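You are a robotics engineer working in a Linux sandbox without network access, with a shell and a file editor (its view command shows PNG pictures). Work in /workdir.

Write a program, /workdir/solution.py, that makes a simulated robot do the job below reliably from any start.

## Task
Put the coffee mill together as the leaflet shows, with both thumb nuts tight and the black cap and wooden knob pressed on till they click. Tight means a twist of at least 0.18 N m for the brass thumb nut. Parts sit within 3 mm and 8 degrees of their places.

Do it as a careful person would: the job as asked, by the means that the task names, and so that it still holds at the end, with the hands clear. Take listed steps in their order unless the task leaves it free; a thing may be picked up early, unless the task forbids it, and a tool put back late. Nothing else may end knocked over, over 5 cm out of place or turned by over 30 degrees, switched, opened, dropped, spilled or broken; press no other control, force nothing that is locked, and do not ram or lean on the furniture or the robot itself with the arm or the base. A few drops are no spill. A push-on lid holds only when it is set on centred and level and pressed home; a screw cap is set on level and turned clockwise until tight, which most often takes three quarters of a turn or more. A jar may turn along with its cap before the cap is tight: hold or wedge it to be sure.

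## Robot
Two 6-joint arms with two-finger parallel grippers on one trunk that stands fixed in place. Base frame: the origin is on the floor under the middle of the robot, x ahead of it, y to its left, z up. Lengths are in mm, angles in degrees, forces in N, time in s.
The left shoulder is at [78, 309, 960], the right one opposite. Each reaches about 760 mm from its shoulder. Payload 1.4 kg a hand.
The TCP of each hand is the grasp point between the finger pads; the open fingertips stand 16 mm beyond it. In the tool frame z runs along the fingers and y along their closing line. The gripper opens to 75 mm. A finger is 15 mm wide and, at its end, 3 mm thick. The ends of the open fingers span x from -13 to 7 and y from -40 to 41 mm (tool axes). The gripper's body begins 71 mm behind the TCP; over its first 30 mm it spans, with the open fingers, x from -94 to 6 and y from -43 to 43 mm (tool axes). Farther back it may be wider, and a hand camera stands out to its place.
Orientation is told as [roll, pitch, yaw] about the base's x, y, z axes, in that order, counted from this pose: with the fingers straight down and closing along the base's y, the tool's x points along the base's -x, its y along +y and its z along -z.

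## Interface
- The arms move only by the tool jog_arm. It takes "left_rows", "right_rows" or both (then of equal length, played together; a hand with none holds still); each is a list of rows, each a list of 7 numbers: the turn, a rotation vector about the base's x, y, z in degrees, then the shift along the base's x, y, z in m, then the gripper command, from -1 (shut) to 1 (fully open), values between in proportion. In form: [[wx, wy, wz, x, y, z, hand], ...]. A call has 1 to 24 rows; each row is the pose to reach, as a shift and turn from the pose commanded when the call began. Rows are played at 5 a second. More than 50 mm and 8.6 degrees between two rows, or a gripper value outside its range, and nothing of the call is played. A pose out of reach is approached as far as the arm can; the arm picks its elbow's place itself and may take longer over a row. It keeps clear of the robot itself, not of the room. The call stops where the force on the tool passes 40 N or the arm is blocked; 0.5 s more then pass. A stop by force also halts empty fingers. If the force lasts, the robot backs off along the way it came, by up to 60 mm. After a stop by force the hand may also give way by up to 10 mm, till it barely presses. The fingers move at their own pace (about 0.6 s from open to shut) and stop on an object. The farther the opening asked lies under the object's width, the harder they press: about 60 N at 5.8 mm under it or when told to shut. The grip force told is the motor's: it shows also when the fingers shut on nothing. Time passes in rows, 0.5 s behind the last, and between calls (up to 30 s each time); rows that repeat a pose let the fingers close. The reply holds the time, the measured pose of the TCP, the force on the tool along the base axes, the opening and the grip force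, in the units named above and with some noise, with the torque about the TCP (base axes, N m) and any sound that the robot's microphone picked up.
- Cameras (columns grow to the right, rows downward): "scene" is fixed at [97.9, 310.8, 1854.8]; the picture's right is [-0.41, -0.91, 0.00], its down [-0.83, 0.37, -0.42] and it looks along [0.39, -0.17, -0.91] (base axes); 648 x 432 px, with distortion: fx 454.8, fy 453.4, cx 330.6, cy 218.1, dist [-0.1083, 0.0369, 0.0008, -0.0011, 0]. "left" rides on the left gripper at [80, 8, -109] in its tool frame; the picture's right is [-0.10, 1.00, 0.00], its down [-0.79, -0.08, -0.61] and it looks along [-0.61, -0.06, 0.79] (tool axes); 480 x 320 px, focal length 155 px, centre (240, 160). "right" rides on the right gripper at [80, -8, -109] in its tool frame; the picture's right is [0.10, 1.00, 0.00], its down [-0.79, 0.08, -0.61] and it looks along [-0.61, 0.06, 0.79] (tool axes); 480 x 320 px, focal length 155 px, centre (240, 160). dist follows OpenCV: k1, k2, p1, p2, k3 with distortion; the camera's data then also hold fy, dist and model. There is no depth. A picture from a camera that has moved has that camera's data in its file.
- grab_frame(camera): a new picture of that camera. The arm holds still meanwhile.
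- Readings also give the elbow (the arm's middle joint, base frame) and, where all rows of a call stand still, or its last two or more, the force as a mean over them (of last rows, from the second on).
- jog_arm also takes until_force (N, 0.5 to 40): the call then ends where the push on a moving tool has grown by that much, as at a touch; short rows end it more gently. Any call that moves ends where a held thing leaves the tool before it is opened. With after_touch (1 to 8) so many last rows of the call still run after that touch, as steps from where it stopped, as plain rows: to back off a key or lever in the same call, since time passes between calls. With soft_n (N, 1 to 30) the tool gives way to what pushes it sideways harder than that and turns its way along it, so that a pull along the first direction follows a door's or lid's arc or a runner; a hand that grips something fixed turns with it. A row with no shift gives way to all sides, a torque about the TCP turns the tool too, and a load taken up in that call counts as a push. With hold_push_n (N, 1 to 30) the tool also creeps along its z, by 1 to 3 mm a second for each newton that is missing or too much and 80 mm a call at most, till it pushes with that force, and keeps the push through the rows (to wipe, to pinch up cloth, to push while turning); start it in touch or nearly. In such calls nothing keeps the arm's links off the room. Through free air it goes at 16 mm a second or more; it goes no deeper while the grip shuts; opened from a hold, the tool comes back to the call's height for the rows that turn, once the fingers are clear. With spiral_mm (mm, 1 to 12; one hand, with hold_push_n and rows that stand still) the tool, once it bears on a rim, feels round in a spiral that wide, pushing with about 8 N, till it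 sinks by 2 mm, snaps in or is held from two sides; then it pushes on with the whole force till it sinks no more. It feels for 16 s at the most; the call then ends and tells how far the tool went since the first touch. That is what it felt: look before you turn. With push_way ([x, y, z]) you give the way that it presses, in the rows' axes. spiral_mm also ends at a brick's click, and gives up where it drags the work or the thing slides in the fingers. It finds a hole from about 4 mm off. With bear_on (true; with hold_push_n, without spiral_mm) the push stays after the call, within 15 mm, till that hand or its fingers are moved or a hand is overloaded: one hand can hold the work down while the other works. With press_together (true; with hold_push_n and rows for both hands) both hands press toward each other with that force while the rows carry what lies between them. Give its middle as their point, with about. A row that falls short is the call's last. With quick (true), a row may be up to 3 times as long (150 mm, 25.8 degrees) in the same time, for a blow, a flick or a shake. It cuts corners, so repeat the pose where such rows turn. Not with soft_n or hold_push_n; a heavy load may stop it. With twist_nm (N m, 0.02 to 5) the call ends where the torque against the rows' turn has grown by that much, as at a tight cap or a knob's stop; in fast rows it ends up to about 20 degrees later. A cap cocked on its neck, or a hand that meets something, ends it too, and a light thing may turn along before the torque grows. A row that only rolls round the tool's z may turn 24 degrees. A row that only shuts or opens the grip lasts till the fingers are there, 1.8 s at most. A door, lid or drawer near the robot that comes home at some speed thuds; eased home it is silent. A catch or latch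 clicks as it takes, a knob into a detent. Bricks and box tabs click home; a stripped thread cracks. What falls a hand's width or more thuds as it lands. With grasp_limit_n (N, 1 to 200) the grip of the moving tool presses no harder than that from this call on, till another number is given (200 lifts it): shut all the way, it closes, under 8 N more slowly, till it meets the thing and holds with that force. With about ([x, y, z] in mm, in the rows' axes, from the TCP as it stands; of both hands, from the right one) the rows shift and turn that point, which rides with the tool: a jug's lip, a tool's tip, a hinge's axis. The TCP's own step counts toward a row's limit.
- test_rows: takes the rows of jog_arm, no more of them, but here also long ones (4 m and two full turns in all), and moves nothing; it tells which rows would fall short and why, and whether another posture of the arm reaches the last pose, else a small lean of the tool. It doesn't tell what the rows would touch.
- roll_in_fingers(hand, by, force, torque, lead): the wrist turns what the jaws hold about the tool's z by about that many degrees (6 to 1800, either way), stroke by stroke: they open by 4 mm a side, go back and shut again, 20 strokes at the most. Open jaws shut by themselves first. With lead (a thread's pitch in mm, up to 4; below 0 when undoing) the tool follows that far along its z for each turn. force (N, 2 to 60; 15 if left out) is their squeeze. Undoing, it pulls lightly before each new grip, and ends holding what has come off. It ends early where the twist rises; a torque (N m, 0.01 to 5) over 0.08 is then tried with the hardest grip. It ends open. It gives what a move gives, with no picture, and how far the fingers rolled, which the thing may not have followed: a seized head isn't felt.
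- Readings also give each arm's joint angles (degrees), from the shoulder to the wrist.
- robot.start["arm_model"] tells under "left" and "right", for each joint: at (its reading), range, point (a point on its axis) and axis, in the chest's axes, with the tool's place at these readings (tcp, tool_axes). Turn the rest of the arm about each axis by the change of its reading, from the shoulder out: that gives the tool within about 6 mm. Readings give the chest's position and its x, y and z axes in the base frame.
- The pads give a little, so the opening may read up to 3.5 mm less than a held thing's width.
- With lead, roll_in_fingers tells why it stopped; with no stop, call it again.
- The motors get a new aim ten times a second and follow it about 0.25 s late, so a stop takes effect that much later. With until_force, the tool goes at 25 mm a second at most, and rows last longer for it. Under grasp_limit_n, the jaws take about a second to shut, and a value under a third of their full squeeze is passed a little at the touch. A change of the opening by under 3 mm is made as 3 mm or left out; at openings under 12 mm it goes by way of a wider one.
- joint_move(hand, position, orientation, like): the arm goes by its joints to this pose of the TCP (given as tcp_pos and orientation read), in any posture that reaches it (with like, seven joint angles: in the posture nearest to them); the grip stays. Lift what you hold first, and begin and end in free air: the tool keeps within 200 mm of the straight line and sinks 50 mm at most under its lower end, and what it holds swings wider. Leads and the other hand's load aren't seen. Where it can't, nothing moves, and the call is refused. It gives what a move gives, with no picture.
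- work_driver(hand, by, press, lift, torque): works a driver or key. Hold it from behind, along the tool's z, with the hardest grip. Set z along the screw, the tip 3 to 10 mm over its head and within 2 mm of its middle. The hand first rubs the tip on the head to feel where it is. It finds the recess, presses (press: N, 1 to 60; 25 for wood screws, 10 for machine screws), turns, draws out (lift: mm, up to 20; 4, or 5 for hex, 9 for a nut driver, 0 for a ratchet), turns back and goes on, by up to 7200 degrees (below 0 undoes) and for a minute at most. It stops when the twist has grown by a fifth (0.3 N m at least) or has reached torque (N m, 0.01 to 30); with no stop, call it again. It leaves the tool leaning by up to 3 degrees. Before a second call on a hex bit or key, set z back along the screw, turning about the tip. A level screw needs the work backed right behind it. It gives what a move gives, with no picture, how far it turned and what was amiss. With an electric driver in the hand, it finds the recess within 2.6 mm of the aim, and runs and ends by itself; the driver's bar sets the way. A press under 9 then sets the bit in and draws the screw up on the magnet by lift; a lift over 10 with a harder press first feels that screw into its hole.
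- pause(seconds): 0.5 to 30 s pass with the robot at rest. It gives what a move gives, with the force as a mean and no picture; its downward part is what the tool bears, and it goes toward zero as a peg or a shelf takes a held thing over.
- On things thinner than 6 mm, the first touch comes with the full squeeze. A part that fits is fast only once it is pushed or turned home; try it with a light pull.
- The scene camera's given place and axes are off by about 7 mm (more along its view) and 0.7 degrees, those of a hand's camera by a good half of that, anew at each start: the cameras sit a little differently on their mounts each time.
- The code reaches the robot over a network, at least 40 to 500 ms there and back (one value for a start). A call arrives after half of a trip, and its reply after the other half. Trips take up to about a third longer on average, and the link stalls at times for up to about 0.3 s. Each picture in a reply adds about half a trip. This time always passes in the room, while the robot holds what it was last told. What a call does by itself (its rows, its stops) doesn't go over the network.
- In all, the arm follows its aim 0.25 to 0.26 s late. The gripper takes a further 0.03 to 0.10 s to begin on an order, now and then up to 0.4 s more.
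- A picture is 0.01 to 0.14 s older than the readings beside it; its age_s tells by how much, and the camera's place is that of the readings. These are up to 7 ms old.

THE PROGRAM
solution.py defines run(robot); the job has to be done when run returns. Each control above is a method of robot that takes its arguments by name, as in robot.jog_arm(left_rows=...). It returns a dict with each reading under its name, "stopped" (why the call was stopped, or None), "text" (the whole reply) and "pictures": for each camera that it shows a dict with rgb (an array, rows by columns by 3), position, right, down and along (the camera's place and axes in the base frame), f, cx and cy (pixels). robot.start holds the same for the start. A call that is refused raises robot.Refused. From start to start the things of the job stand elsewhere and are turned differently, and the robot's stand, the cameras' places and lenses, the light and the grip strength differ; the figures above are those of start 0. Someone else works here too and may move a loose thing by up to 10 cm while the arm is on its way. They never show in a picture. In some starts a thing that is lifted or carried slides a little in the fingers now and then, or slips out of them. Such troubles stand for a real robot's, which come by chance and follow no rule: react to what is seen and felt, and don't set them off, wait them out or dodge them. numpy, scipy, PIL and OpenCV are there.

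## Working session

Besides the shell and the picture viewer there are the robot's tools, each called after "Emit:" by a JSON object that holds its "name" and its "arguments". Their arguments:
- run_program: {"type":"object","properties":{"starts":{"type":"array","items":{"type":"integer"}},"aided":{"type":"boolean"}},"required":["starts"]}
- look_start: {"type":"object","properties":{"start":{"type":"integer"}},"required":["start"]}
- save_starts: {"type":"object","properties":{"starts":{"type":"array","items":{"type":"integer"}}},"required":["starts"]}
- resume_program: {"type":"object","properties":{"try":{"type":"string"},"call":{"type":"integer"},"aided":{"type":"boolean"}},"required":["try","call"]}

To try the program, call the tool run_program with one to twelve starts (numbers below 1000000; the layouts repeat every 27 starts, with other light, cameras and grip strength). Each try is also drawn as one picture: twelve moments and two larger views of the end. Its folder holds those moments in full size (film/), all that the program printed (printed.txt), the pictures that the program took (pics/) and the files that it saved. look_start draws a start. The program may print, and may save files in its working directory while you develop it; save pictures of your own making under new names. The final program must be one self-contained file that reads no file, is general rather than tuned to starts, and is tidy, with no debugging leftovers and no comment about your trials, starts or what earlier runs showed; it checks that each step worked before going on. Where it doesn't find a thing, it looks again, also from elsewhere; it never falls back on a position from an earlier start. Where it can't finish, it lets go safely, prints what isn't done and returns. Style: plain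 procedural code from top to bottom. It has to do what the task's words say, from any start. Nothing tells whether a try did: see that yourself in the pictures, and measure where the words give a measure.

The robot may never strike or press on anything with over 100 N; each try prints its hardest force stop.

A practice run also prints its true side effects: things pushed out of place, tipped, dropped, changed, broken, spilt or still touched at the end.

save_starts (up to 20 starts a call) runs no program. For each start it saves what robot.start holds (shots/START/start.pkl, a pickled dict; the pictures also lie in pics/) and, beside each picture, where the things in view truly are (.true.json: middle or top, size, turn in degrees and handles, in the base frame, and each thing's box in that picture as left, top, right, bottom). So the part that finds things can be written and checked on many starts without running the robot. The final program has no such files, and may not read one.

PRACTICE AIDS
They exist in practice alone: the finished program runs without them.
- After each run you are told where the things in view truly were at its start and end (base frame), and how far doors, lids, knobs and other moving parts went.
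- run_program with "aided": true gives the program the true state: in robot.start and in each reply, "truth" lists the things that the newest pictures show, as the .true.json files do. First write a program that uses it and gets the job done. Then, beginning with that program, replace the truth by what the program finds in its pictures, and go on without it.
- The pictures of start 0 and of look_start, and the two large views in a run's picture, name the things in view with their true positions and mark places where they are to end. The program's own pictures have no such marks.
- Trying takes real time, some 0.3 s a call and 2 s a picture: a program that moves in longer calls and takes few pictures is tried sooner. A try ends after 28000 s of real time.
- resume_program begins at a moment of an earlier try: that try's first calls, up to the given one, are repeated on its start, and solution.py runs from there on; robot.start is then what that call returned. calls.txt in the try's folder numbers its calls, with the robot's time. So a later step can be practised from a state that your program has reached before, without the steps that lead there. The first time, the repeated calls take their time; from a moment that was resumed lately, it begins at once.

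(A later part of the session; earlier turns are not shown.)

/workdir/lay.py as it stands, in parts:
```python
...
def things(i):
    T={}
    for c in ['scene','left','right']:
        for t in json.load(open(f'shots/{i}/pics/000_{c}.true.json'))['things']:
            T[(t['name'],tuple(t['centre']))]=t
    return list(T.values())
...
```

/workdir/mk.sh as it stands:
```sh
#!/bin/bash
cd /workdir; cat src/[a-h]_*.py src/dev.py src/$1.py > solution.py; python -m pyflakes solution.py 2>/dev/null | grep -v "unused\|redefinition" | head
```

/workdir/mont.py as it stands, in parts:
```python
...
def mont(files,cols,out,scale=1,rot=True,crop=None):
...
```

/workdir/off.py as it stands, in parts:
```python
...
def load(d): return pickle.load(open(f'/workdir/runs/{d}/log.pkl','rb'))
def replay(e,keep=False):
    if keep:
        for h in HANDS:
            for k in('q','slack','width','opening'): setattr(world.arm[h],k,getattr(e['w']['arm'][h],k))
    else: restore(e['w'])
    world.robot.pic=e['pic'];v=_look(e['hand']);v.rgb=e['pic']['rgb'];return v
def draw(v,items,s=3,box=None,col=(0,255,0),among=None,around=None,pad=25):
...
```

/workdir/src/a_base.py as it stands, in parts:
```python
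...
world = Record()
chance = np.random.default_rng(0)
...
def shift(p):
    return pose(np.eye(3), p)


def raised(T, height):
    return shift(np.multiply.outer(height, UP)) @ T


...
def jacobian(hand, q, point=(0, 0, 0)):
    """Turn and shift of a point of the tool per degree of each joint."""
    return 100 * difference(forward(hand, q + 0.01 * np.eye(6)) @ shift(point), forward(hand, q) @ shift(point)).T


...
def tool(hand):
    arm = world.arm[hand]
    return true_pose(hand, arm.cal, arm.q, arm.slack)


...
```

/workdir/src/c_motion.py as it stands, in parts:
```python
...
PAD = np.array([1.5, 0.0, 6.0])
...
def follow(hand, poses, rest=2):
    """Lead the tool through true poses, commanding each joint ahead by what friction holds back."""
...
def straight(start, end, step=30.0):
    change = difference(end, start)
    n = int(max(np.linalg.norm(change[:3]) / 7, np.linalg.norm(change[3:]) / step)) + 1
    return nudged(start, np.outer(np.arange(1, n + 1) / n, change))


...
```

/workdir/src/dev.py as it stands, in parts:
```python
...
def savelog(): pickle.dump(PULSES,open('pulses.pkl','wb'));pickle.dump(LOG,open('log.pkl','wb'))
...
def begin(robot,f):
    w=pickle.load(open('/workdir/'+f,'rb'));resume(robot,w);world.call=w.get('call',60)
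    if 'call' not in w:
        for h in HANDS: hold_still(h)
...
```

```bash
cd /workdir && cat src/f_*.py src/g_*.py src/h_*.py src/dev.py src/ex4.py off.py
```

```text
# ---------------------------------------------------------------- finding the parts

RED, BRASS, BEECH, GREY, PLAIN, UNSEEN = range(6)
COLOURS = {"lid": RED, "hopper": GREY, "drawer": BEECH, "crank": GREY, "dial": BRASS, "ring": GREY,
           "knob": BEECH, "spindle": GREY, "cap": GREY, "left nut": BRASS, "right nut": BRASS, "bush": BRASS}
LAYERS, CELL = (3, 9, 15, 24, 34), 4.0


def colour_labels(view):
    """The colour of each pixel; grey counts only in front of the table, as wall and leaflet are grey too."""
    _, red, yellow = np.moveaxis(view.tone - world.arm[view.hand].table_tone, -1, 0)
    red = red - 0.6 * yellow
    grey = (yellow < -0.045) & (np.abs(red) < 0.06)
    over_table = np.zeros(grey.shape, np.uint8)
    for value, item in ((1, world.table), (0, world.things["leaflet"])):
        points = apply(item.T, item.shape.edges[:, :3])
        points = points[(points - view.T[:3, 3]) @ view.T[:3, 2] > 10]
        if len(points):
            cv2.fillConvexPoly(over_table, cv2.convexHull(project(view, points).astype(np.int32)), value)
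    unseen = (view.mask > 0) | grey & (cv2.erode(over_table, np.ones((9, 9))) == 0)
    return np.select([unseen, grey, red > 0.3, (yellow > 0.14) & (red < 0.03), (red > 0.028) & (red < 0.15)],
                     [UNSEEN, GREY, RED, BRASS, BEECH], PLAIN)


def colour_shares(views, points):
    """For each point and colour, the share of the views that show that colour there."""
    votes = np.zeros((len(points), UNSEEN + 1))
    for view in views:
        eye, labels = view.T[:3, 3], view.labels
        column, row = np.clip(project(view, points).round(), 0, np.array(labels.shape[::-1]) - 1).astype(int).T
        seen = np.flatnonzero(labels[row, column] != UNSEEN)
        seen = seen[~hidden_by(world.things["body"], points[seen], eye)]
        votes[seen, labels[row[seen], column[seen]]] += (250 / np.linalg.norm(points[seen] - eye, axis=1)) ** 3
    return votes / (votes.sum(1, keepdims=True) + 0.05)


def resting_poses(kind):
    """The ways in which a part can stand or lie on the table."""
    if kind == "knob":
        return pose(about(2, np.arange(0, 180, 15))) @ pose(about(1, 90), [-19.5, 0, 13.9])
    return pose(about(2, np.arange(0, {"drawer": 360, "crank": 360, "hopper": 180}.get(kind, 1), 7.5)))


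def best_views(views, item, count):
    return sorted(views, key=lambda view: -visible_edges(view, item).weights.sum())[:count]


def on_table(turn_spread, shift_spread):
    return firmness(np.array([0.01, 0.01, turn_spread]), np.array([shift_spread, shift_spread, 0.3]))


def colour_cover(item, shares):
    """For each cell of the table, how well a colour fills the item there and stays out of its surroundings."""
    reach = int((item.shape.radius + np.linalg.norm(item.shape.middle[:2])) / CELL) + 3
    around = grid(LAYERS, *[CELL * np.arange(-reach, reach + 1)] * 2)[:, [1, 2, 0]]
    gap = distance_to(item, around).reshape(len(LAYERS), 2 * reach + 1, -1)
    shell = (gap.min(0) > 4) & (gap.min(0) < 12) & (gap < 12)
    pattern = np.float32((gap < 0) / (gap < 0).sum() - shell / shell.sum())
    return sum(cv2.filter2D(s, -1, p, borderType=cv2.BORDER_CONSTANT) for s, p in zip(shares, pattern)).ravel()


def edge_cover(views, item, places):
    """For each cell of the table, how well the item's outline there meets the pictures' edges."""
    cover, tiles = np.zeros(len(places)), (places // 100 + 0.5) * [100, 100, 0]
    for tile in np.unique(tiles, axis=0):
        there, inside = thing(item.name, item.kind, world.table.T @ shift(tile)), (tiles == tile).all(1)
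        cover[inside] = sweep(best_views(views, there, 4), there, (places[inside] - tile) @ world.table.T[:3, :3].T)
    return cover


def gap_around(part):
    """Distance from a part to the nearest other thing."""
    points = apply(part.T, part.shape.edges[::4, :3])
    return min(distance_to(item, points).min() for item in world.things.values() if item.name != part.name)


def likeliest(views, name, shares, places):
    """The part where its colour and its outline agree best with the views."""
    kind, options = name.split()[-1], []
    poses = resting_poses(kind)
    covers = np.array([colour_cover(thing(name, kind, T), shares) for T in poses])
    if kind == "spindle":  # It mirrors its surroundings, so its colour tells little.
        covers = covers / 4 + 1.5 * edge_cover(views, thing(name, kind, poses[0]), places)
    span = 4 + 0.15 * SHAPES[kind].radius
    shifts = grid(*[np.arange(-span, span, 2.5)] * 2, [0])
    while len(options) < 4 and covers.max() > max([0.15] + [2 * p.evidence - 1 for p in options]):
        near = np.linalg.norm(places - places[covers.max(0).argmax()], axis=1) < 35
        guesses = []
        for T, cover in zip(poses, covers[:, near]):
            if cover.max() > 0.8 * covers.max():
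                part = thing(name, kind, world.table.T @ shift(places[near][cover.argmax()]) @ T)
                chosen = guesses[0].views if guesses else best_views(views, part, 4)
                scores = sweep(chosen, part, shifts)
                part.T = shift(shifts[scores.argmax()]) @ part.T
                guesses.append(Record(part=part, views=chosen, cover=cover.max(), score=scores.max()))
        guesses = sorted(guesses, key=lambda g: -g.score)[:4]
        for g in guesses:
            fit(g.views, g.part, on_table(8, 8))
            g.part.evidence = (g.cover / 2 + g.part.score) * (g.part.seen > 25 and gap_around(g.part) > -3)
        options.append(max((g.part for g in guesses), key=lambda p: p.evidence))
        covers[:, near] = 0
    return max(options, key=lambda p: p.evidence, default=None)


def hole_evidence(views, knob):
    """Positive where the views show a dark spot at the end of the knob that is taken to be its hole."""
    evidence = 0.0
    for view in views:
        eye = apply(inverse(knob.T), view.T[:3, 3])
        seen = Record(**vars(knob))
        if unit(eye)[2] < -0.2 and fit([view], seen, firmness(1, 2)) > 0.15:
            hole, face = (apply(seen.T, circle(radius, [0, 0, 0])[:, :3]) for radius in (1.5, 8))
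            if not sample(view.mask, project(view, face)).any() and not any(
                    hidden_by(t, face, view.T[:3, 3]).any() for t in world.things.values() if t.kind != "knob"):
                dark, bright = (np.median(sample(view.tone, project(view, p))[:, 0]) for p in (hole, face))
                evidence += (bright - dark - 0.11) * (1000 * eye[2] / (eye @ eye)) ** 2
    return evidence


def choose_knob_end(views, knob):
    turned = Record(**{**vars(knob), "T": knob.T @ pose(about(1, 180), 2 * knob.shape.middle)})
    if hole_evidence(views, turned) > hole_evidence(views, knob):
        knob.T = turned.T


def find_parts(views):
    """Add to the known things those of the missing parts that the views show."""
    xs, ys = np.arange(-250, 150, CELL), np.arange(-600, 600, CELL)
    places = grid(xs, ys, [0])
    floor = apply(world.table.T, places)
    for view in views:
        view.labels = colour_labels(view)
    shares = np.float32([colour_shares(views, floor + z * UP) for z in LAYERS])
    shares[:, behind_leaflet(floor)] = 0
    known = list(world.things.values())
    for name in [name for name in COLOURS if name not in world.things]:
        while known:
            shares[:, distance_to(known.pop(), floor[:, None] + np.outer(LAYERS, UP)).min(1) < 6] = 0
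        part = likeliest(views, name, shares[..., COLOURS[name]].reshape(-1, len(xs), len(ys)), places)
        if part and part.evidence > 0.53 and part.score > 0.25:
            if name == "knob":
                choose_knob_end(views, part)
            world.things[name] = part
            known.append(part)


def look_for_parts(views):
    """Look from more and more places till all parts are found."""
    for _ in range(4):
        if views:
            find_parts(views)
        missing = [name for name in COLOURS if name not in world.things]
        if not missing:
            return
        more_views(views, 3)
    raise Trouble("not found: " + ", ".join(missing))


def survey():
    for hand in HANDS:
        park(hand)
    views = first_views("left") + first_views("right")
    calibrate_arms(views)
    find_furniture(views)
    more_views(views, 8, calibrating=True)
    look_for_parts(views)


# ---------------------------------------------------------------- choosing grasps

AZIMUTHS, TILTS = np.arange(0, 360, 10), (-30, -15, 0, 10, 20, 28, 35, 42, 48, 55, 65)
OFF_SPOKES = AZIMUTHS[np.abs(wrap(AZIMUTHS, 180)) <= 60]

# For each kind: the width gripped, the pads' place (ahead, to the side, up) and the azimuths of the fingers.
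GRIPS = {
    "drawer": [(54.8, (-26, 0, 30), [0]), (54.8, (10, 0, 30), [180]),
               (10.4, (0, 41.4, 42), [90]), (10.4, (0, -41.4, 42), [270])],
    "ring": [(49.8, (0, 0, 18), AZIMUTHS)],
    "spindle": [(11.4, (0, 0, 62), AZIMUTHS), (8.6, (0, 0, 102), AZIMUTHS)],
    "hopper": [(3.2, (0, side, 46), OFF_SPOKES) for side in (38.3, -38.3)],
    "nut": [(29.4, (0, 0, 16), AZIMUTHS)],
    "bush": [(26.4, (0, 0, 19), AZIMUTHS)],
    "lid": [(29.6, (0, 0, 23), AZIMUTHS)],
    "dial": [(23.8, (0, 0, 21), AZIMUTHS)],
    "crank": [(25.6, (0, 0, 18.5), AZIMUTHS)],
    "cap": [(25.6, (0, 0, 15.5), AZIMUTHS)],
    "knob": [(27.8, (0, 0, 22), AZIMUTHS)],
}
SYMMETRY = {"drawer": 360, "crank": 360, "hopper": 180}


def grasps(kind):
    """Tool poses in the part's frame; grasps of one family are alike but for the part's symmetry."""
    rows = np.array([(width, *pad, azimuth, tilt) for width, pad, azimuths in GRIPS[kind] for azimuth in azimuths
                     for tilt in (range(-120, 121, 10) if kind == "knob" else TILTS)])
    width, pad, azimuth, tilt = rows[:, 0], rows[:, 1:4], rows[:, 4], rows[:, 5]
    family = np.unique(np.c_[pad, azimuth % SYMMETRY.get(kind, 10), tilt], axis=0, return_inverse=True)[1].ravel()
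    return Record(T=pose(about(2, azimuth)) @ pose(pointing(0, tilt), pad) @ shift(-PAD), width=width, family=family)


def opening_for(width):
    return min(width + 16, 75)


def ease(hand, paths, opening, ignore=()):
    """How well the arm can pass along each of the paths (n, k, 4, 4): up to 1, and below 0 where it cannot."""
    merit = np.minimum(1, (joint_room(hand, paths).min(1) - 2) / 14)
    for T in np.moveaxis(paths, 1, 0):
        able = merit > 0
        if able.any():
            gap = clearance(hand, T[able], opening, ignore=ignore, other_arm=False)
            merit[able] = np.minimum(merit[able], (gap - 6) / 8)
    return merit * (1 - np.abs(joints(hand, paths[:, 0])[:, 3:] - [40, 0, 0]).sum(1) / 700)


def grasp_ease(part, options, stations):
    """Ease of each grasp for each hand, with the part at each of the stations (poses) in turn."""
    merit, paths = np.full((2, len(options.T)), -1.0), stations @ options.T[:, None]
    level = np.abs(paths[:, 0, 2, 1]) < 0.1
    for (k, hand), width in product(enumerate(HANDS), set(options.width)):
        chosen = level & (options.width == width)
        if part.kind in ("spindle", "crank"):
            centres, radii = balls(hand, options.T, width)
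            away = np.linalg.norm(centres - options.T[:, None, :3, 3], axis=2) > 55
            chosen &= ~(away & (distance_to(thing("", part.kind, np.eye(4)), centres) < radii + 1))[:, :-5].any(1)
        merit[k, chosen] = ease(hand, paths[chosen], opening_for(width), [part.name])
    return merit


def lifting(T):
    return raised(T, np.array([0, 25, 55]))


def free_spots(part, count):
    """Poses on the table, well away from everything, at which a part can be put down."""
    poses = resting_poses(part.kind) if part.kind != "knob" else pose(about(2, AZIMUTHS)) @ resting_poses("knob")[0]
    places = chance.uniform([-225, -520, 0], [60, 520, 0], (1500, 3))
    spots = world.table.T @ shift(places) @ poses[chance.integers(len(poses), size=len(places))]
    points = apply(spots, part.shape.edges[::8, :3])
    others = [t for t in world.things.values() if t is not part] + list(world.room.values()) + [world.drawer_lane]
    gap = np.min([distance_to(item, points).min(1) for item in others], 0)
    gap = np.minimum(gap, 2 * (apply(inverse(world.table.T), points)[..., 0].min(1) + 245))
    return spots[np.argsort(-np.minimum(gap, 30), kind="stable")[:count]]


def plan(part, stations):
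    """The first move of the easiest way to bring a part to the stations, by way of the table if need be.

    Gives the hand, the grasp's width, the tool's pose in the part's frame, the part's next pose
    and whether that is the first station. Without stations any free spot will do.
    """
    options = grasps(part.kind)
    members = options.family == np.arange(options.family.max() + 1)[:, None]

    def node(poses):
        merit = np.where(members, grasp_ease(part, options, poses)[:, None], -1)
        return Record(T=poses[0], merit=merit.max(2).ravel(), grasp=merit.argmax(2).ravel(), worth=1.0)

    def best_next(here, nodes):
        worth = np.array([np.minimum(np.minimum(here.merit, n.merit) + (here.merit + n.merit) / 1e3, 9) for n in nodes])
        worth = np.where(worth > 0, worth * [[n.worth] for n in nodes], 0)
        k, choice = np.unravel_index(worth.argmax(), worth.shape)
        return worth.max(), nodes[k], choice

    start, goals = node(lifting(part.T)), [] if stations is None else [node(stations)]
    spots = []
    if not goals or best_next(start, goals)[0] < min(start.merit.max(), goals[0].merit.max(), 0.6) / 2:
        spots = [node(lifting(T)) for T in free_spots(part, 40)]
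        for spot in spots:
            spot.worth = 0.3 * best_next(spot, goals)[0] if goals else 300 / (300 + np.linalg.norm(spot.T - part.T))
        for spot in spots:
            spot.worth = max(spot.worth, 0.3 * best_next(spot, spots)[0])
    worth, end, choice = best_next(start, goals + spots)
    if worth <= 0:
        raise Trouble(f"the {part.name} cannot be reached")
    grasp = options.T[start.grasp[choice]]
    return Record(hand=HANDS[choice // len(members)], width=options.width[start.grasp[choice]], grasp=grasp,
                  goal=end.T @ options.T[end.grasp[choice]] @ inverse(grasp), direct=any(end is g for g in goals), worth=worth, a=start.merit.max(), b=goals and goals[0].merit.max())


# ---------------------------------------------------------------- taking and watching

def recheck(hand, part, span):
    """Correct a loose part's place by a picture from close by."""
    seen = Record(**vars(part))
    prior = firmness(np.array([0.1, 0.1, 5]), np.array([span, span, 0.7]))
    search([look(hand)], seen, prior, (span, span, 0), 1.5)
    print("   recheck", seen.score, seen.seen, difference(seen.T, part.T))
    if seen.score < 0.25:
        raise Trouble(f"the {part.name} is no longer where it was")
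    part.T = seen.T


def find_in_hand(views, hand, wide):
    """Fit the held part to the views, of which the holder's comes first; wide allows for a large slip."""
    arm = world.arm[hand]
    part, T = arm.load[0], views[0].T @ inverse(camera_mount(hand, arm.cal))
    axes = np.kron(np.eye(2), T[:3, :3])
    prior = axes @ firmness(np.array([1, 3, 1]), np.array([1.5, 0.5, 1.5])) @ axes.T
    guesses = []
    for pitch in range(-35, 36, 5) if wide else ():
        guess = thing(part.name, part.kind, T @ pose(about(1, pitch), PAD) @ shift(-PAD) @ arm.load[1])
        shifts = grid(np.arange(-9, 10, 1.5), [0], np.arange(-9, 10, 1.5)) @ T[:3, :3].T
        scores = sweep(views, guess, shifts)
        guess.T, guess.score = shift(shifts[scores.argmax()]) @ guess.T, scores.max()
        guesses.append(guess)
    guesses = [thing(part.name, part.kind, T @ arm.load[1])] + sorted(guesses, key=lambda g: -g.score)[:3]
    best = max(guesses, key=lambda g: fit(views, g, prior) + 0.02 * (g is guesses[0]))
    print("   in hand %.2f %.2f %d" % (guesses[0].score, best.score, best.seen), difference(inverse(T) @ best.T, arm.load[1]), "arm", difference(T, tool(hand))[3:])
    part.T, part.score, arm.load = best.T, best.score, (part, inverse(T) @ best.T)
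    for v in views: LOG[v.i]["items"], LOG[v.i]["T"] = [copy.copy(part)], v.T


def pick(part, move):
    hand, arm = move.hand, world.arm[move.hand]
    arm.opening = opening_for(move.width)
    travel(hand, raised(part.T @ move.grasp, 40))
    recheck(hand, part, 9)
    follow(hand, straight(tool(hand), raised(part.T @ move.grasp, 2), 8))
    recheck(hand, part, 3)
    settle(hand, part.T @ move.grasp)
    print("   settled", difference(tool(hand), part.T @ move.grasp))
    held = inverse(tool(hand)) @ part.T
    set_fingers(hand, 0)
    print("   width", arm.width, world.reply[hand + "_gripper_force"])
    if abs(arm.width + 1 - move.width) > 3.5:
        raise Trouble(f"the fingers missed the {part.name}")
    held[1, 3] = inverse(move.grasp)[1, 3]
    part.state, arm.load = "held", (part, held)
    follow(hand, straight(tool(hand), raised(tool(hand), 40), 10))
    find_in_hand([look(hand)], hand, True)


def watch(holder, point, descent):
    """Bring the other hand's camera to where it sees the point across the holder's line of sight."""
    hand, n = OTHER[holder], 4000
    view, mount = look(hand), camera_mount(hand, world.arm[hand].cal)
    azimuth, elevation, distance, skew, tilt, roll = chance.uniform(
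        (-180, 12, 100, -45, 0, -40), (180, 45, 300, 45, 75, 40), (n, 6)).T
    rays = (about(2, azimuth) @ about(1, elevation))[:, :, 0]
    T = pose(pointing(azimuth + skew, tilt) @ about(2, roll), point - distance[:, None] * rays) @ shift(-mount[:3, 3])
    local = apply(inverse(T @ mount), point + grid(*[(-22, 22)] * 3))
    own_ray = unit(point - apply(tool(holder), world.arm[holder].mount[:3, 3]))
    across = np.abs(np.sin(np.radians(azimuth - heading(own_ray))))
    merit = (0.2 + across) / np.sqrt(distance * np.abs(local[..., 2].mean(1)))
    free = ~sample(view.mask, project(Record(**{**vars(view), "T": np.eye(4)}), local)).any(1)
    merit *= free * (joint_room(hand, T) > 5)
    for k in np.argsort(-merit)[:np.count_nonzero(merit)]:
        eye = point - distance[k] * rays[k]
        if clearance(hand, raised(T[k], np.linspace(-15, descent, 4)), 75).min() > 15:
            path = route(hand, T[k])
            if path is not None:
                print("   watch", azimuth[k], heading(own_ray), elevation[k], distance[k], skew[k], tilt[k])
                return follow(hand, path, rest=3)


def measure(hand, wide=True):
    """Find where the held part is over the body, from both hands' pictures."""
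    find_in_hand([anchor(look(hand)), anchor(look(OTHER[hand]))], hand, wide)
    return world.arm[hand].load[0].T


import pickle, time, traceback, copy
np.set_printoptions(precision=2,suppress=True,linewidth=200)
LOG=[];PULSES=[]
class Spy:
    def __init__(s,r): s.r=r;s.start=r.start;s.Refused=r.Refused;s.n=0;s.truth=r.start.get('truth');s.pic=None
    def __getattr__(s,k):
        def f(**kw):
            s.n+=1;o=getattr(s.r,k)(**kw)
            if k=='grab_frame': s.truth=o.get('truth');s.pic=o['pictures'][kw['camera']]
            for key in o:
                if 'sound' in key or 'heard' in key: print('   SOUND',s.n,o[key])
            return o
        return f
def snapshot():
    w={k:v for k,v in vars(world).items() if k not in('robot','reply','views')}
    memo={id(s):n for n,s in SHAPES.items()}
    for b in w['room'].values(): memo[id(b)]=b
    return copy.deepcopy(w,memo)
def restore(w):
    vars(world).update(copy.deepcopy(w))
    for a in world.arm.values(): a.pulse=getattr(a,'pulse',np.tile(PULSE_FLOOR,(2,1)))
    if isinstance(world.room,list): world.room=dict(zip(('chest','wall'),world.room))
    for t in list(world.things.values())+([world.table] if hasattr(world,'table') else []): t.shape=SHAPES[t.kind]
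_look=look
def look(hand):
    w=snapshot();v=_look(hand)
    LOG.append(dict(hand=hand,pic=world.robot.pic,w=w,truth=world.robot.truth,n=world.robot.n,by=[f.name for f in traceback.extract_stack()[-4:-1]]));v.i=len(LOG)-1
    return v
def savelog(): pickle.dump(PULSES,open('pulses.pkl','wb'));pickle.dump(LOG,open('log.pkl','wb'))
def resume(robot,w):
    restore(w);world.robot=Spy(robot)
    world.drawer_lane=block(world.things['body'].T,-165,-50,-42,42,0,60)
    take_readings(robot.start if 'left_tcp_pos' in robot.start else world.robot.pause(seconds=0.5))
def mark(tag):
    w=snapshot();w['call']=world.robot.n+getattr(world,'call',0);pickle.dump(w,open(f'w_{tag}.pkl','wb'));print('MARK',tag,w['call'])
def begin(robot,f):
    w=pickle.load(open('/workdir/'+f,'rb'));resume(robot,w);world.call=w.get('call',60)
    if 'call' not in w:
        for h in HANDS: hold_still(h)
def said(h): r=world.reply;print('  ',r[h+'_wrist_force'],r[h+'_wrist_torque'],r['stopped'],[l for l in r['text'].split('\n') if not l.startswith(('left_','right_','chest','t:'))])
def run(robot):
    begin(robot,'runs/019_start0/w_above.pkl')
    B=world.things['body'].T;h='left';arm=world.arm[h];G=B@shift([0,0,77])
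    try:
        follow(h,[raised(tool(h),5)]*2);print(difference(measure(h,False),G))
        play(h,[arm.q+arm.lag.mean(0)])
        play(h,[arm.command]*3,hold_push_n=6,spiral_mm=7,push_way=[0,0,-1]);print(world.reply['text']);print(world.reply.keys())
        print(difference(measure(h,True),G))
    finally:
        savelog()
# offline helpers: exec the library, replay logged pictures
import glob,pickle,sys,time
for f in sorted(glob.glob('/workdir/src/[a-h]_*.py')): exec(compile(open(f).read(),f,'exec'))
exec(compile(open('/workdir/src/dev.py').read(),'/workdir/src/dev.py','exec'))
from mont import mont,zoom
class Fake:
    def grab_frame(s,camera): return {'pictures':{camera:s.pic}}
world.robot=Fake()
def load(d): return pickle.load(open(f'/workdir/runs/{d}/log.pkl','rb'))
def replay(e,keep=False):
    if keep:
        for h in HANDS:
            for k in('q','slack','width','opening'): setattr(world.arm[h],k,getattr(e['w']['arm'][h],k))
    else: restore(e['w'])
    world.robot.pic=e['pic'];v=_look(e['hand']);v.rgb=e['pic']['rgb'];return v
def draw(v,items,s=3,box=None,col=(0,255,0),among=None,around=None,pad=25):
    m=cv2.resize((255*(v.rgb[:,:,::-1]/255.)**0.7).astype(np.uint8),None,fx=s,fy=s,interpolation=cv2.INTER_CUBIC)
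    for k,it in enumerate(items):
        for p in visible_edges(v,it,among).pixels:
            cv2.circle(m,tuple(int(x) for x in((p+0.5)*s-0.5).round()),0 if s<4 else 1,[col,(255,0,255),(255,255,0),(0,0,255)][k%4],-1)
    if around is not None:
        c=project(v,np.asarray(around,float));c=np.clip(c,pad,np.array(v.rgb.shape[1::-1])-pad).astype(int);box=(c[0]-pad,c[1]-pad,c[0]+pad,c[1]+pad)
    if box: m=m[box[1]*s:box[3]*s,box[0]*s:box[2]*s]
    return np.ascontiguousarray(m)

from dims import NAMES
def truth_pose(t):
    n=NAMES[t['name']];R=about(2,float(t['yaw']));c=np.array([*t['centre'][:2],t['foot_top_z'][0]])
    if n=='crank': c=c-R@[45,0,0]
    if n=='drawer': R=R@about(2,90.);c=c+R@[12.8,0,0]
    if n=='knob' and t['tilt']>45: R=R@about(1,-90.);c=c+[0,0,14]-R@[0,0,20]
    return pose(R,c)
def survey_of(d):
    L=load(d);w,V0,tr=pickle.load(open(f'v/s_{d}.pkl','rb'));restore(w);V=[replay(e,True) for e in L[:len(V0)]]
    for v,v0 in zip(V,V0): v.body=v0.body
    return V,[thing(NAMES[t['name']]+str(k),NAMES[t['name']],truth_pose(t)) for k,t in enumerate(tr) if t['name'] in NAMES]
def show(d,ks,s=4,pad=45,cols=4,extra=('body',),raw=False):
    L=load(d) if isinstance(d,str) else d;ims=[]
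    for k in ks:
        e=L[k];v=replay(e);v.T=e.get('T',v.T)
        it=e.get('items') or [t for t in world.things.values() if t.state=='held']
        c=apply(it[0].T,it[0].shape.middle*[1,1,.3]) if it else tool(e['hand'])[:3,3]
        for t in it: world.things[t.name]=t
        m=draw(v,[] if raw else it+[t for t in world.things.values() if t.name in extra or t.state=='fitted'],s,around=c,pad=pad)[::-1,::-1].copy()
        cv2.putText(m,f"{k} n{e['n']} {e['by'][-1]}",(3,14),0,.5,(0,255,255));ims.append(m)
    mont(ims,cols,'/workdir/v/a.png',rot=False)
```

View /workdir/start0/pics/000_scene.png

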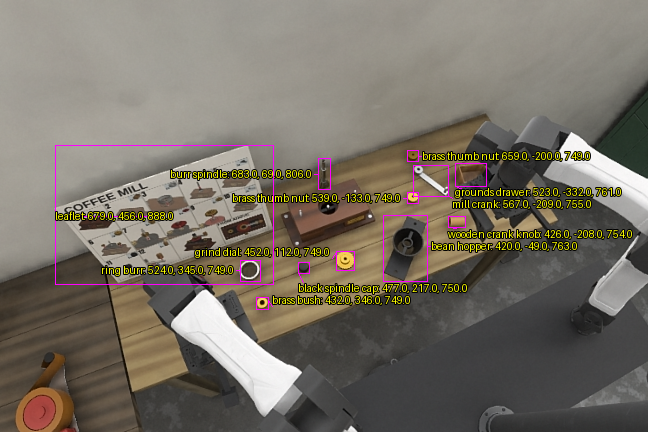

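```bash
cd /workdir && cat mont.py dims.py && ls v | head -80 && ls runs && python - <<'E'
import json,glob
f=sorted(glob.glob('shots/0/pics/*scene*.true.json'))[0]
for t in json.load(open(f)) if isinstance(json.load(open(f)),list) else json.load(open(f)).values(): print(t)
E
```

```text
import sys,cv2,numpy as np,glob
def mont(files,cols,out,scale=1,rot=True,crop=None):
    ims=[]
    for f in files:
        m=cv2.imread(f) if isinstance(f,str) else f
        if crop: m=m[crop[1]:crop[3],crop[0]:crop[2]]
        if rot: m=m[::-1,::-1]
        m=cv2.resize(m,None,fx=scale,fy=scale,interpolation=cv2.INTER_CUBIC)
        if isinstance(f,str): cv2.putText(m,f.split('/')[-1][:-4],(3,14),0,0.5,(0,255,255))
        ims.append(m)
    H=max(m.shape[0] for m in ims);W=max(m.shape[1] for m in ims)
    ims=[cv2.copyMakeBorder(m,0,H-m.shape[0],0,W-m.shape[1],0) for m in ims]
    while len(ims)%cols: ims.append(ims[0]*0)
    cv2.imwrite(out,np.vstack([np.hstack(ims[i:i+cols]) for i in range(0,len(ims),cols)]))
def zoom(rgb,box,s,grid=20,flip=True):
    x0,y0,x1,y1=box
    m=np.ascontiguousarray((rgb[::-1,::-1,::-1] if flip else rgb[:,:,::-1])[y0:y1,x0:x1])
    m=(255*(m/255.)**0.7).astype(np.uint8)
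    m=cv2.resize(m,None,fx=s,fy=s,interpolation=cv2.INTER_CUBIC)
    if grid:
        for x in range(-(-x0//grid)*grid,x1,grid): cv2.line(m,(int((x-x0)*s),0),(int((x-x0)*s),8),(0,255,255));cv2.putText(m,str(x),(int((x-x0)*s)-10,20),0,0.4,(0,255,255))
        for y in range(-(-y0//grid)*grid,y1,grid): cv2.line(m,(0,int((y-y0)*s)),(8,int((y-y0)*s)),(0,255,255));cv2.putText(m,str(y),(10,int((y-y0)*s)+4),0,0.4,(0,255,255))
    return m
D0=dict(
body=dict(bx=56,by=115,bz=8,tx=49,ty=94,t0=53,t1=76,px=44,py=90,pw=30,sy=75,sz=102,pin=73,l0=37,l1=84,lz0=21,lz1=41,hr=26,hz=59,hi=20,sr=3.9,nx=44,ny=103),
ring=dict(r=25,h=17.5,ri=20.5,rj=17.5,zj=9),
bush=dict(r0=9,z=12,r=13.5,h=18,ri=6.5),
cap=dict(r=13,z=16,r1=11,h=20),
dial=dict(r=23.3,z=8,r1=11,h=18,f=10.5),
nut=dict(r0=9,z=4.5,r=14.6,h=18,ri=3.4),
knob=dict(r=14,z0=2,r0=12.5,z1=36,r1=10.5,h=40,ri=4.3),
lid=dict(r0=35,z0=4,r=40,z1=7,z2=10,r1=14,h=23,ri=7),
spindle=dict(r0=16,z0=3,r1=10,z1=20,r=6,z2=80,rh=5.3,z3=118,rp=4,h=132),
hopper=dict(x=88,y=30,t=4,r0=22,z0=8,r=40,z1=36,h=46,ri=36.5,rh=13,rb=9.5,zh=38,w=4,hx=75,hr=4.7,rl=19),
crank=dict(r=13,h=14,w=8,t=5,l=103,px=95,pr=4,ph=30,f=10.5),
drawer=dict(b=-53,f=27,w=27,h=40,t=3,pf=34,pw=28,ph=42,kz=21,sr=4,k0=45,k1=53,kr=9))
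def build(n,d):
    g=type('o',(),d);O=(0,0)
    if n=='body': return shape([(O,[(g.hr,g.t1),(g.hr,g.t1-0.1)])]+[((0,s*g.sy),[(g.sr,g.t1),(g.sr,g.sz),(0,g.sz)]) for s in(1,-1)],[(-g.bx,g.bx,-g.by,g.by,0,g.bz),(-g.tx,g.tx,-g.ty,g.ty,g.t0,g.t1),(-g.px,g.px,g.pw,g.py,g.bz,g.t0),(-g.px,g.px,-g.py,-g.pw,g.bz,g.t0)],[loop([(-g.px-.3,-y,z) for y,z in[(g.l0,g.lz0),(g.l1,g.lz0),(g.l1,g.lz1),(g.l0,g.lz1)]])]+[circle_points(5.3,[a*g.nx,b*g.ny,g.bz+1.5]) for a in(1,-1) for b in(1,-1)])
    if n=='ring': return shape([(O,[(g.r,0),(g.r,g.h),(g.ri,g.h),(g.rj,g.zj),(g.rj,0)])])
    if n=='bush': return shape([(O,[(0,0),(g.r0,0),(g.r0,g.z),(g.r,g.z),(g.r,g.h),(0,g.h)])],[],[circle_points(g.ri,[0,0,g.h])])
    if n=='nut': return build('bush',d)
    if n=='cap': return shape([(O,[(0,0),(g.r,0),(g.r,g.z),(g.r1,g.h),(0,g.h)])])
    if n=='dial': return shape([(O,[(0,0),(g.r,0),(g.r,g.z),(g.r1,g.z),(g.r1,g.h),(0,g.h)])],[],[hexagon(g.f,g.h)])
    if n=='knob': return shape([(O,[(0,0),(g.r0,0),(g.r,g.z0),(g.r,g.z1),(g.r1,g.h),(0,g.h)])],[],[circle_points(g.ri,[0,0,0])])
    if n=='lid': return shape([(O,[(0,0),(g.r0,0),(g.r0,g.z0),(g.r,g.z0),(g.r,g.z1),(g.r1,g.z2),(g.r1,g.h),(0,g.h)])],[],[circle_points(g.ri,[0,0,g.h])])
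    if n=='spindle': return shape([(O,[(0,0),(g.r0,0),(g.r0,g.z0),(g.r1,g.z1),(g.r,g.z1),(g.r,g.z2),(g.rh,g.z2),(g.rh,g.z3),(g.rp,g.z3),(g.rp,g.h),(0,g.h)])])
    if n=='hopper': return shape([(O,[(g.r0,g.t),(g.r0,g.z0),(g.r,g.z1),(g.r,g.h),(g.ri,g.h)])],[(-g.x,g.x,-g.y,g.y,0,g.t)],[circle_points(r,[0,0,g.zh]) for r in(g.rh,g.rb)]+[circle_points(g.hr,[s*g.hx,0,g.t]) for s in(1,-1)]+[line_points([a*14,b*g.w,g.zh],[a*34,b*g.w,g.zh]) for a in(1,-1) for b in(1,-1)])
    if n=='crank': return shape([(O,[(0,0),(g.r,0),(g.r,g.h),(0,g.h)]),((g.px,0),[(g.pr,g.t),(g.pr,g.ph-1),(0,g.ph)])],[(10,g.l,-g.w,g.w,0,g.t)],[hexagon(g.f,g.h)])
    if n=='drawer': return shape([((0,g.kz),[(g.sr,g.pf),(g.sr,g.k0),(g.kr,g.k0),(g.kr,g.k1),(0,g.k1)])],[(-g.w,g.w,0,g.h,g.b,g.f),(-g.pw,g.pw,0,g.ph,g.f+.5,g.pf)],[loop([(x*(g.w-g.t),g.h,z) for x,z in[(1,g.b+g.t),(1,g.f-g.t),(-1,g.f-g.t),(-1,g.b+g.t)]])])
NAMES={'grounds drawer':'drawer','ring burr':'ring','burr spindle':'spindle','bean hopper':'hopper','brass bush':'bush','hopper lid':'lid','grind dial':'dial','mill crank':'crank','brass thumb nut':'nut','black spindle cap':'cap','wooden crank knob':'knob'}
def true_pose(t):
    n=NAMES[t['name']];R=rz(t['yaw']);c=np.array([*t['centre'][:2],t['foot_top_z'][0]])
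    if n=='crank': c=c-R@[45,0,0]
    if n=='drawer': R=R@rx(90)
    if n=='knob': R=R@ry(-90);c=c+[0,0,14]-R@[0,0,20]
    return pose(R,c)
a.png
b.png
cache.pkl
cams.pkl
col.pkl
ims.pkl
laydraw.py
lin.pkl
o1
o2
p_010_start0.pkl
p_010_start3.pkl
p_011_start13.pkl
p_011_start14.pkl
p_011_start15.pkl
p_011_start16.pkl
p_011_start17.pkl
p_011_start18.pkl
p_011_start19.pkl
p_011_start20.pkl
p_011_start21.pkl
p_011_start22.pkl
p_011_start23.pkl
p_011_start24.pkl
ph1.pkl
s_010_start0.pkl
s_010_start3.pkl
s_011_start13.pkl
s_011_start14.pkl
s_011_start15.pkl
s_011_start16.pkl
s_011_start17.pkl
s_011_start18.pkl
s_011_start19.pkl
s_011_start20.pkl
s_011_start21.pkl
s_011_start22.pkl
s_011_start23.pkl
s_011_start24.pkl
w_0.pkl
w_1.pkl
w_10.pkl
w_11.pkl
w_12.pkl
w_13.pkl
w_14.pkl
w_15.pkl
w_16.pkl
w_17.pkl
w_18.pkl
w_19.pkl
w_2.pkl
w_20.pkl
w_21.pkl
w_22.pkl
w_23.pkl
w_24.pkl
w_3.pkl
w_4.pkl
w_5.pkl
w_6.pkl
w_7.pkl
w_8.pkl
w_9.pkl
003_start8
004_start0
005_start0
006_start0
007_start0
008_start0
009_start1
009_start10
009_start11
009_start12
009_start2
009_start3
009_start4
009_start5
009_start6
009_start7
009_start8
009_start9
010_start0
010_start3
011_start13
011_start14
011_start15
011_start16
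011_start17
011_start18
011_start19
011_start20
011_start21
011_start22
011_start23
011_start24
012_start0
012_start8
013_start0
014_start0
015_start1
015_start10
015_start11
015_start12
015_start2
015_start4
015_start5
015_start6
015_start7
015_start8
015_start9
016_start0
017_start0
018_start0
019_start0
020_start0
020_start8
021_start0
0.0
[{'name': 'grounds drawer', 'centre': [523.0, -332.0, 761.0], 'size': [56.0, 106.0, 42.0], 'yaw': -16.0, 'tilt': 0, 'foot_top_z': [740.0, 781.0], 'box': [455, 163, 486, 186]}, {'name': 'ring burr', 'centre': [524.0, 345.0, 749.0], 'size': [50.0, 50.0, 18.0], 'yaw': 86.0, 'tilt': 0, 'foot_top_z': [740.0, 757.0], 'box': [240, 260, 260, 281]}, {'name': 'burr spindle', 'centre': [683.0, 69.0, 806.0], 'size': [32.0, 32.0, 132.0], 'yaw': -53.0, 'tilt': 0, 'foot_top_z': [740.0, 872.0], 'box': [318, 158, 330, 189]}, {'name': 'bean hopper', 'centre': [420.0, -49.0, 763.0], 'size': [176.0, 80.0, 46.0], 'yaw': -48.0, 'tilt': 0, 'foot_top_z': [740.0, 786.0], 'handles': [[391.0, -74.0, 780.0]], 'box': [383, 215, 427, 281]}, {'name': 'brass bush', 'centre': [432.0, 346.0, 749.0], 'size': [27.0, 27.0, 18.0], 'yaw': 161.0, 'tilt': 0, 'foot_top_z': [740.0, 758.0], 'box': [256, 297, 268, 309]}, {'name': 'hopper lid', 'centre': [545.0, 497.0, 752.0], 'size': [80.0, 80.0, 23.0], 'yaw': 77.0, 'tilt': 0, 'foot_top_z': [740.0, 763.0], 'handles': [[545.0, 497.0, 757.0]]}, {'name': 'grind dial', 'centre': [452.0, 112.0, 749.0], 'size': [48.0, 48.0, 18.0], 'yaw': 45.0, 'tilt': 0, 'foot_top_z': [740.0, 758.0], 'box': [336, 251, 354, 270]}, {'name': 'mill crank', 'centre': [567.0, -209.0, 755.0], 'size': [116.0, 26.0, 30.0], 'yaw': -157.0, 'tilt': 0, 'foot_top_z': [740.0, 770.0], 'box': [413, 165, 448, 196]}, {'name': 'brass thumb nut', 'centre': [659.0, -200.0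, 749.0], 'size': [30.0, 30.0, 18.0], 'yaw': 104.0, 'tilt': 0, 'foot_top_z': [740.0, 758.0], 'box': [407, 150, 418, 161]}, {'name': 'brass thumb nut', 'centre': [539.0, -133.0, 749.0], 'size': [30.0, 30.0, 18.0], 'yaw': 80.0, 'tilt': 0, 'foot_top_z': [740.0, 758.0], 'box': [407, 192, 418, 203]}, {'name': 'black spindle cap', 'centre': [477.0, 217.0, 750.0], 'size': [26.0, 26.0, 20.0], 'yaw': -174.0, 'tilt': 0, 'foot_top_z': [740.0, 760.0], 'box': [298, 262, 309, 273]}, {'name': 'wooden crank knob', 'centre': [426.0, -208.0, 754.0], 'size': [28.0, 28.0, 40.0], 'yaw': 67.0, 'tilt': 90, 'foot_top_z': [740.0, 768.0], 'box': [448, 216, 465, 227]}, {'name': 'leaflet', 'centre': [679.0, 456.0, 888.0], 'size': [420.0, 115.0, 296.0], 'yaw': -93.0, 'tilt': 0, 'foot_top_z': [740.0, 1036.0], 'box': [55, 145, 273, 284]}]
```

```bash
cd /workdir && cat > t7.py <<'E'
from off import *
L=load('021_start0')
print([(e['hand'],e['n']) for e in L])
ims=[]
for k in (0,1):
    v=replay(L[k]);ims.append(draw(v,[world.things['body']],2)[::-1,::-1].copy())
mont(ims,2,'v/a.png',rot=False)
E
python t7.py
```

```text
[('left', 2), ('right', 3), ('left', 6), ('right', 7)]
```

View /workdir/v/a.png

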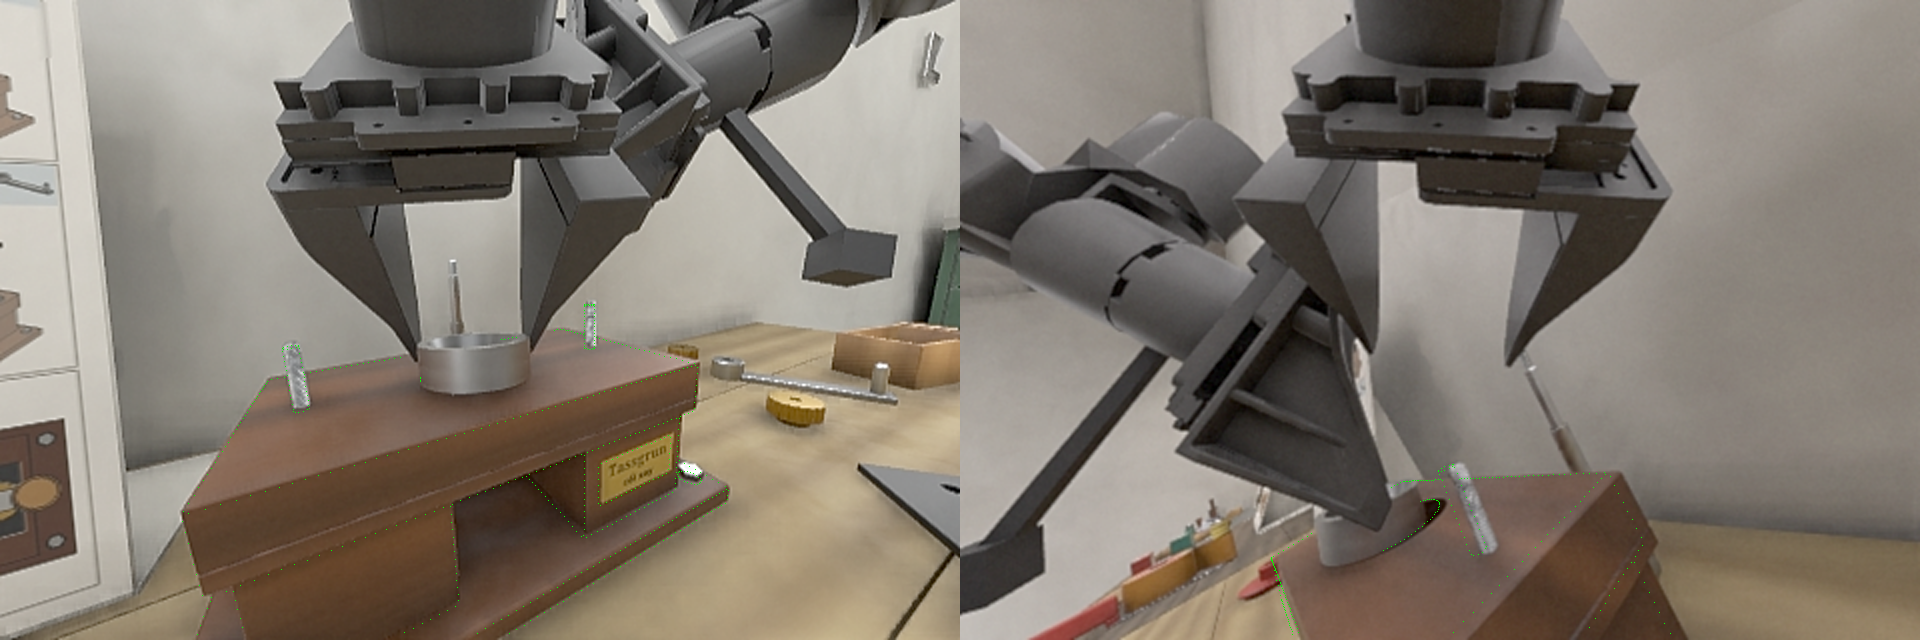

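```bash
cd /workdir && cat >> src/dev.py <<'E'
FORCES=[]
_play=play
def play(hand,commands,**o):
    try: _play(hand,commands,**o)
    finally:
        r=world.reply;a=world.arm[hand]
        FORCES.append((hand,world.robot.n,a.command,a.q,r[hand+'_wrist_force'],r[hand+'_wrist_torque'],r.get(hand+'_mean force')))
E
sed -i "s/^def savelog(): /def savelog(): pickle.dump(FORCES,open('forces.pkl','wb'));/" src/dev.py
cat > src/ex4.py <<'E'
def run(robot):
    begin(robot,'runs/019_start0/w_above.pkl')
    B=world.things['body'].T;h='left';arm=world.arm[h];G=B@shift([0,0,77])
    try:
        T0=tool(h)
        follow(h,straight(T0,raised(T0,30),10))
        q0=arm.q
        for k in range(40):
            play(h,[q0+chance.uniform(-1,1,6)*[1,2,2,2,2,2]]*4)
        follow(h,[raised(T0,20)@shift([0,0,-10])]*2)
        follow(h,[raised(T0,-8)@shift([0,0,-10])]*2)
        q0=arm.q;J=jacobian(h,q0,PAD)
        for F in (5,10,15,20,25,20,10,0):
            tau=-F*J[5]/1000*57.3
            play(h,[q0+np.degrees(tau/[80,80,80,20,20,20])]*4);print(F,arm.q-q0,world.reply[h+'_mean force'],world.reply[h+'_wrist_torque'])
    finally:
        savelog()
E
./mk.sh ex4
```

```text
(no output)
```

Emit:
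{"name": "resume_program", "arguments": {"try": "019_start0", "call": 100, "aided": true}}

```text
start 0: the program ran to its end; ended at 290 s after 51 calls; force stops 0; side effects: mill ring is still touched; picture: runs/022_start0/film.png
truly, at the start (base frame, mm): grounds drawer middle [523.0, -332.0, 761.0], turned -16.0 degrees; ring burr middle [524.0, 345.0, 749.0], turned 86.0 degrees; burr spindle middle [683.0, 69.0, 806.0], turned -53.0 degrees; bean hopper middle [420.0, -49.0, 763.0], turned -48.0 degrees; brass bush middle [432.0, 346.0, 749.0], turned 161.0 degrees; hopper lid middle [545.0, 497.0, 752.0], turned 77.0 degrees; grind dial middle [452.0, 112.0, 749.0], turned 45.0 degrees; mill crank middle [567.0, -209.0, 755.0], turned -157.0 degrees; brass thumb nut middle [659.0, -200.0, 749.0], turned 104.0 degrees; brass thumb nut middle [539.0, -133.0, 749.0], turned 80.0 degrees; black spindle cap middle [477.0, 217.0, 750.0], turned -174.0 degrees; wooden crank knob middle [426.0, -208.0, 754.0], turned 67.0 degrees; leaflet middle [679.0, 456.0, 888.0], turned -93.0 degrees
truly, at the end (base frame, mm): grounds drawer middle [523.0, -332.0, 761.0], turned -16.0 degrees; ring burr middle [568.0, 107.0, 827.0], turned 56.0 degrees; burr spindle middle [683.0, 69.0, 806.0], turned -53.0 degrees; bean hopper middle [420.0, -49.0, 763.0], turned -48.0 degrees; brass bush middle [432.0, 346.0, 749.0], turned 161.0 degrees; hopper lid middle [545.0, 497.0, 752.0], turned 77.0 degrees; mill crank middle [567.0, -209.0, 755.0], turned -157.0 degrees; brass thumb nut middle [659.0, -200.0, 749.0], turned 104.0 degrees; brass thumb nut middle [539.0, -133.0, 749.0], turned 80.0 degrees; black spindle cap middle [477.0, 217.0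, 750.0], turned -174.0 degrees; wooden crank knob middle [426.0, -208.0, 754.0], turned 67.0 degrees; leaflet middle [679.0, 456.0, 888.0], turned -93.0 degrees
5 [ 0.06  0.05  0.12 -0.07 -0.19  0.01] [0.71, -0.13, 5.59] [-0.07, 0.15, -0.03]
10 [ 0.06  0.25  0.15 -0.11 -0.23  0.  ] [-0.21, 0.25, 8.92] [-0.09, 0.09, 0.0]
15 [-0.04  0.28  0.62 -0.73 -0.3   0.09] [-2.14, 1.33, 16.33] [-0.23, 0.23, -0.1]
20 [ 0.01  0.47  0.8  -0.7  -0.4   0.13] [-3.59, 1.48, 20.98] [-0.04, 0.16, -0.03]
25 [-0.11  0.79  1.49 -1.18 -0.47  0.2 ] [-3.66, 2.02, 24.8] [-0.15, 0.16, -0.04]
20 [-0.16  0.38  1.17 -1.21 -0.32  0.21] [-5.12, 1.59, 21.14] [0.11, 0.09, -0.02]
10 [ 0.08 -0.05  1.1  -1.47 -0.27  0.03] [-3.28, 0.81, 10.21] [0.16, -0.04, 0.02]
0 [-0.04 -0.35  0.85 -1.32 -0.1  -0.07] [-2.49, 0.75, -0.74] [-0.03, -0.05, -0.03]
```

```bash
cd /workdir && cat > t7.py <<'E'
from off import *
F=pickle.load(open('runs/022_start0/forces.pkl','rb'))
X=[];Y=[]
for h,n,c,q,f,t,m in F:
    J=jacobian(h,q);tau=-(J[:3].T@t+J[3:].T@(m or f)*57.3/1000)
    X.append(c-q);Y.append(tau)
X,Y=np.array(X),np.array(Y)
for j in range(6):
    A=np.c_[np.radians(X[:,j]),np.ones(len(X))];k=np.linalg.lstsq(A,Y[:,j],rcond=None)[0];print(j,k,np.std(A@k-Y[:,j]),X[1:41,j].min(),X[1:41,j].max())
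print(np.c_[X,Y][-10:])
E
python t7.py
```

```text
0 [28.75 -0.01] 0.14067716360037819 -0.35088866541022057 0.5395119450679928
1 [71.2   0.13] 1.0779336489482607 -2.22027263245036 1.1139822861761886
2 [75.98  0.21] 0.4425206036445163 -1.7500878159035125 0.44562416821474926
3 [10.97  0.03] 0.5764720732752038 -2.1070686752383496 0.40474502354626285
4 [5.67 0.02] 0.0607959680640108 -0.9758958517739296 0.6632045697612807
5 [ 4.06 -0.01] 0.035908651147701004 -1.0174977913598324 0.9001793987295708
[[ 0.31 -2.21  0.61 -2.01 -0.64 -0.46  0.17 -0.49  0.92  0.78 -0.01 -0.05]
 [ 0.04  0.94  0.85 -1.54 -0.03  0.37 -0.02  1.01  0.7   0.22 -0.01  0.02]
 [-0.06  1.84  1.2   2.16  0.21  0.01 -0.04  2.88  2.15  0.82  0.09 -0.05]
 [-0.06  3.52  2.49  4.29  0.26  0.04 -0.09  4.57  3.1   1.16  0.07 -0.07]
 [ 0.04  5.37  3.33  7.01  0.34 -0.02 -0.15  8.1   4.99  1.7   0.23 -0.11]
 [-0.01  7.07  4.47  9.08  0.46 -0.04 -0.01 10.33  6.17  2.05  0.12 -0.03]
 [ 0.11  8.63  5.11 11.65  0.54 -0.09 -0.25 12.23  7.38  2.52  0.14 -0.08]
 [ 0.16  7.16  4.11  9.59  0.38 -0.12  0.23 10.25  5.76  1.81  0.07  0.05]
 [-0.08  3.82  1.54  5.66  0.3   0.02  0.21  4.94  2.62  0.79 -0.04  0.09]
 [ 0.04  0.35 -0.85  1.32  0.1   0.07  0.14 -0.6  -1.04 -0.56  0.06 -0.  ]]
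```

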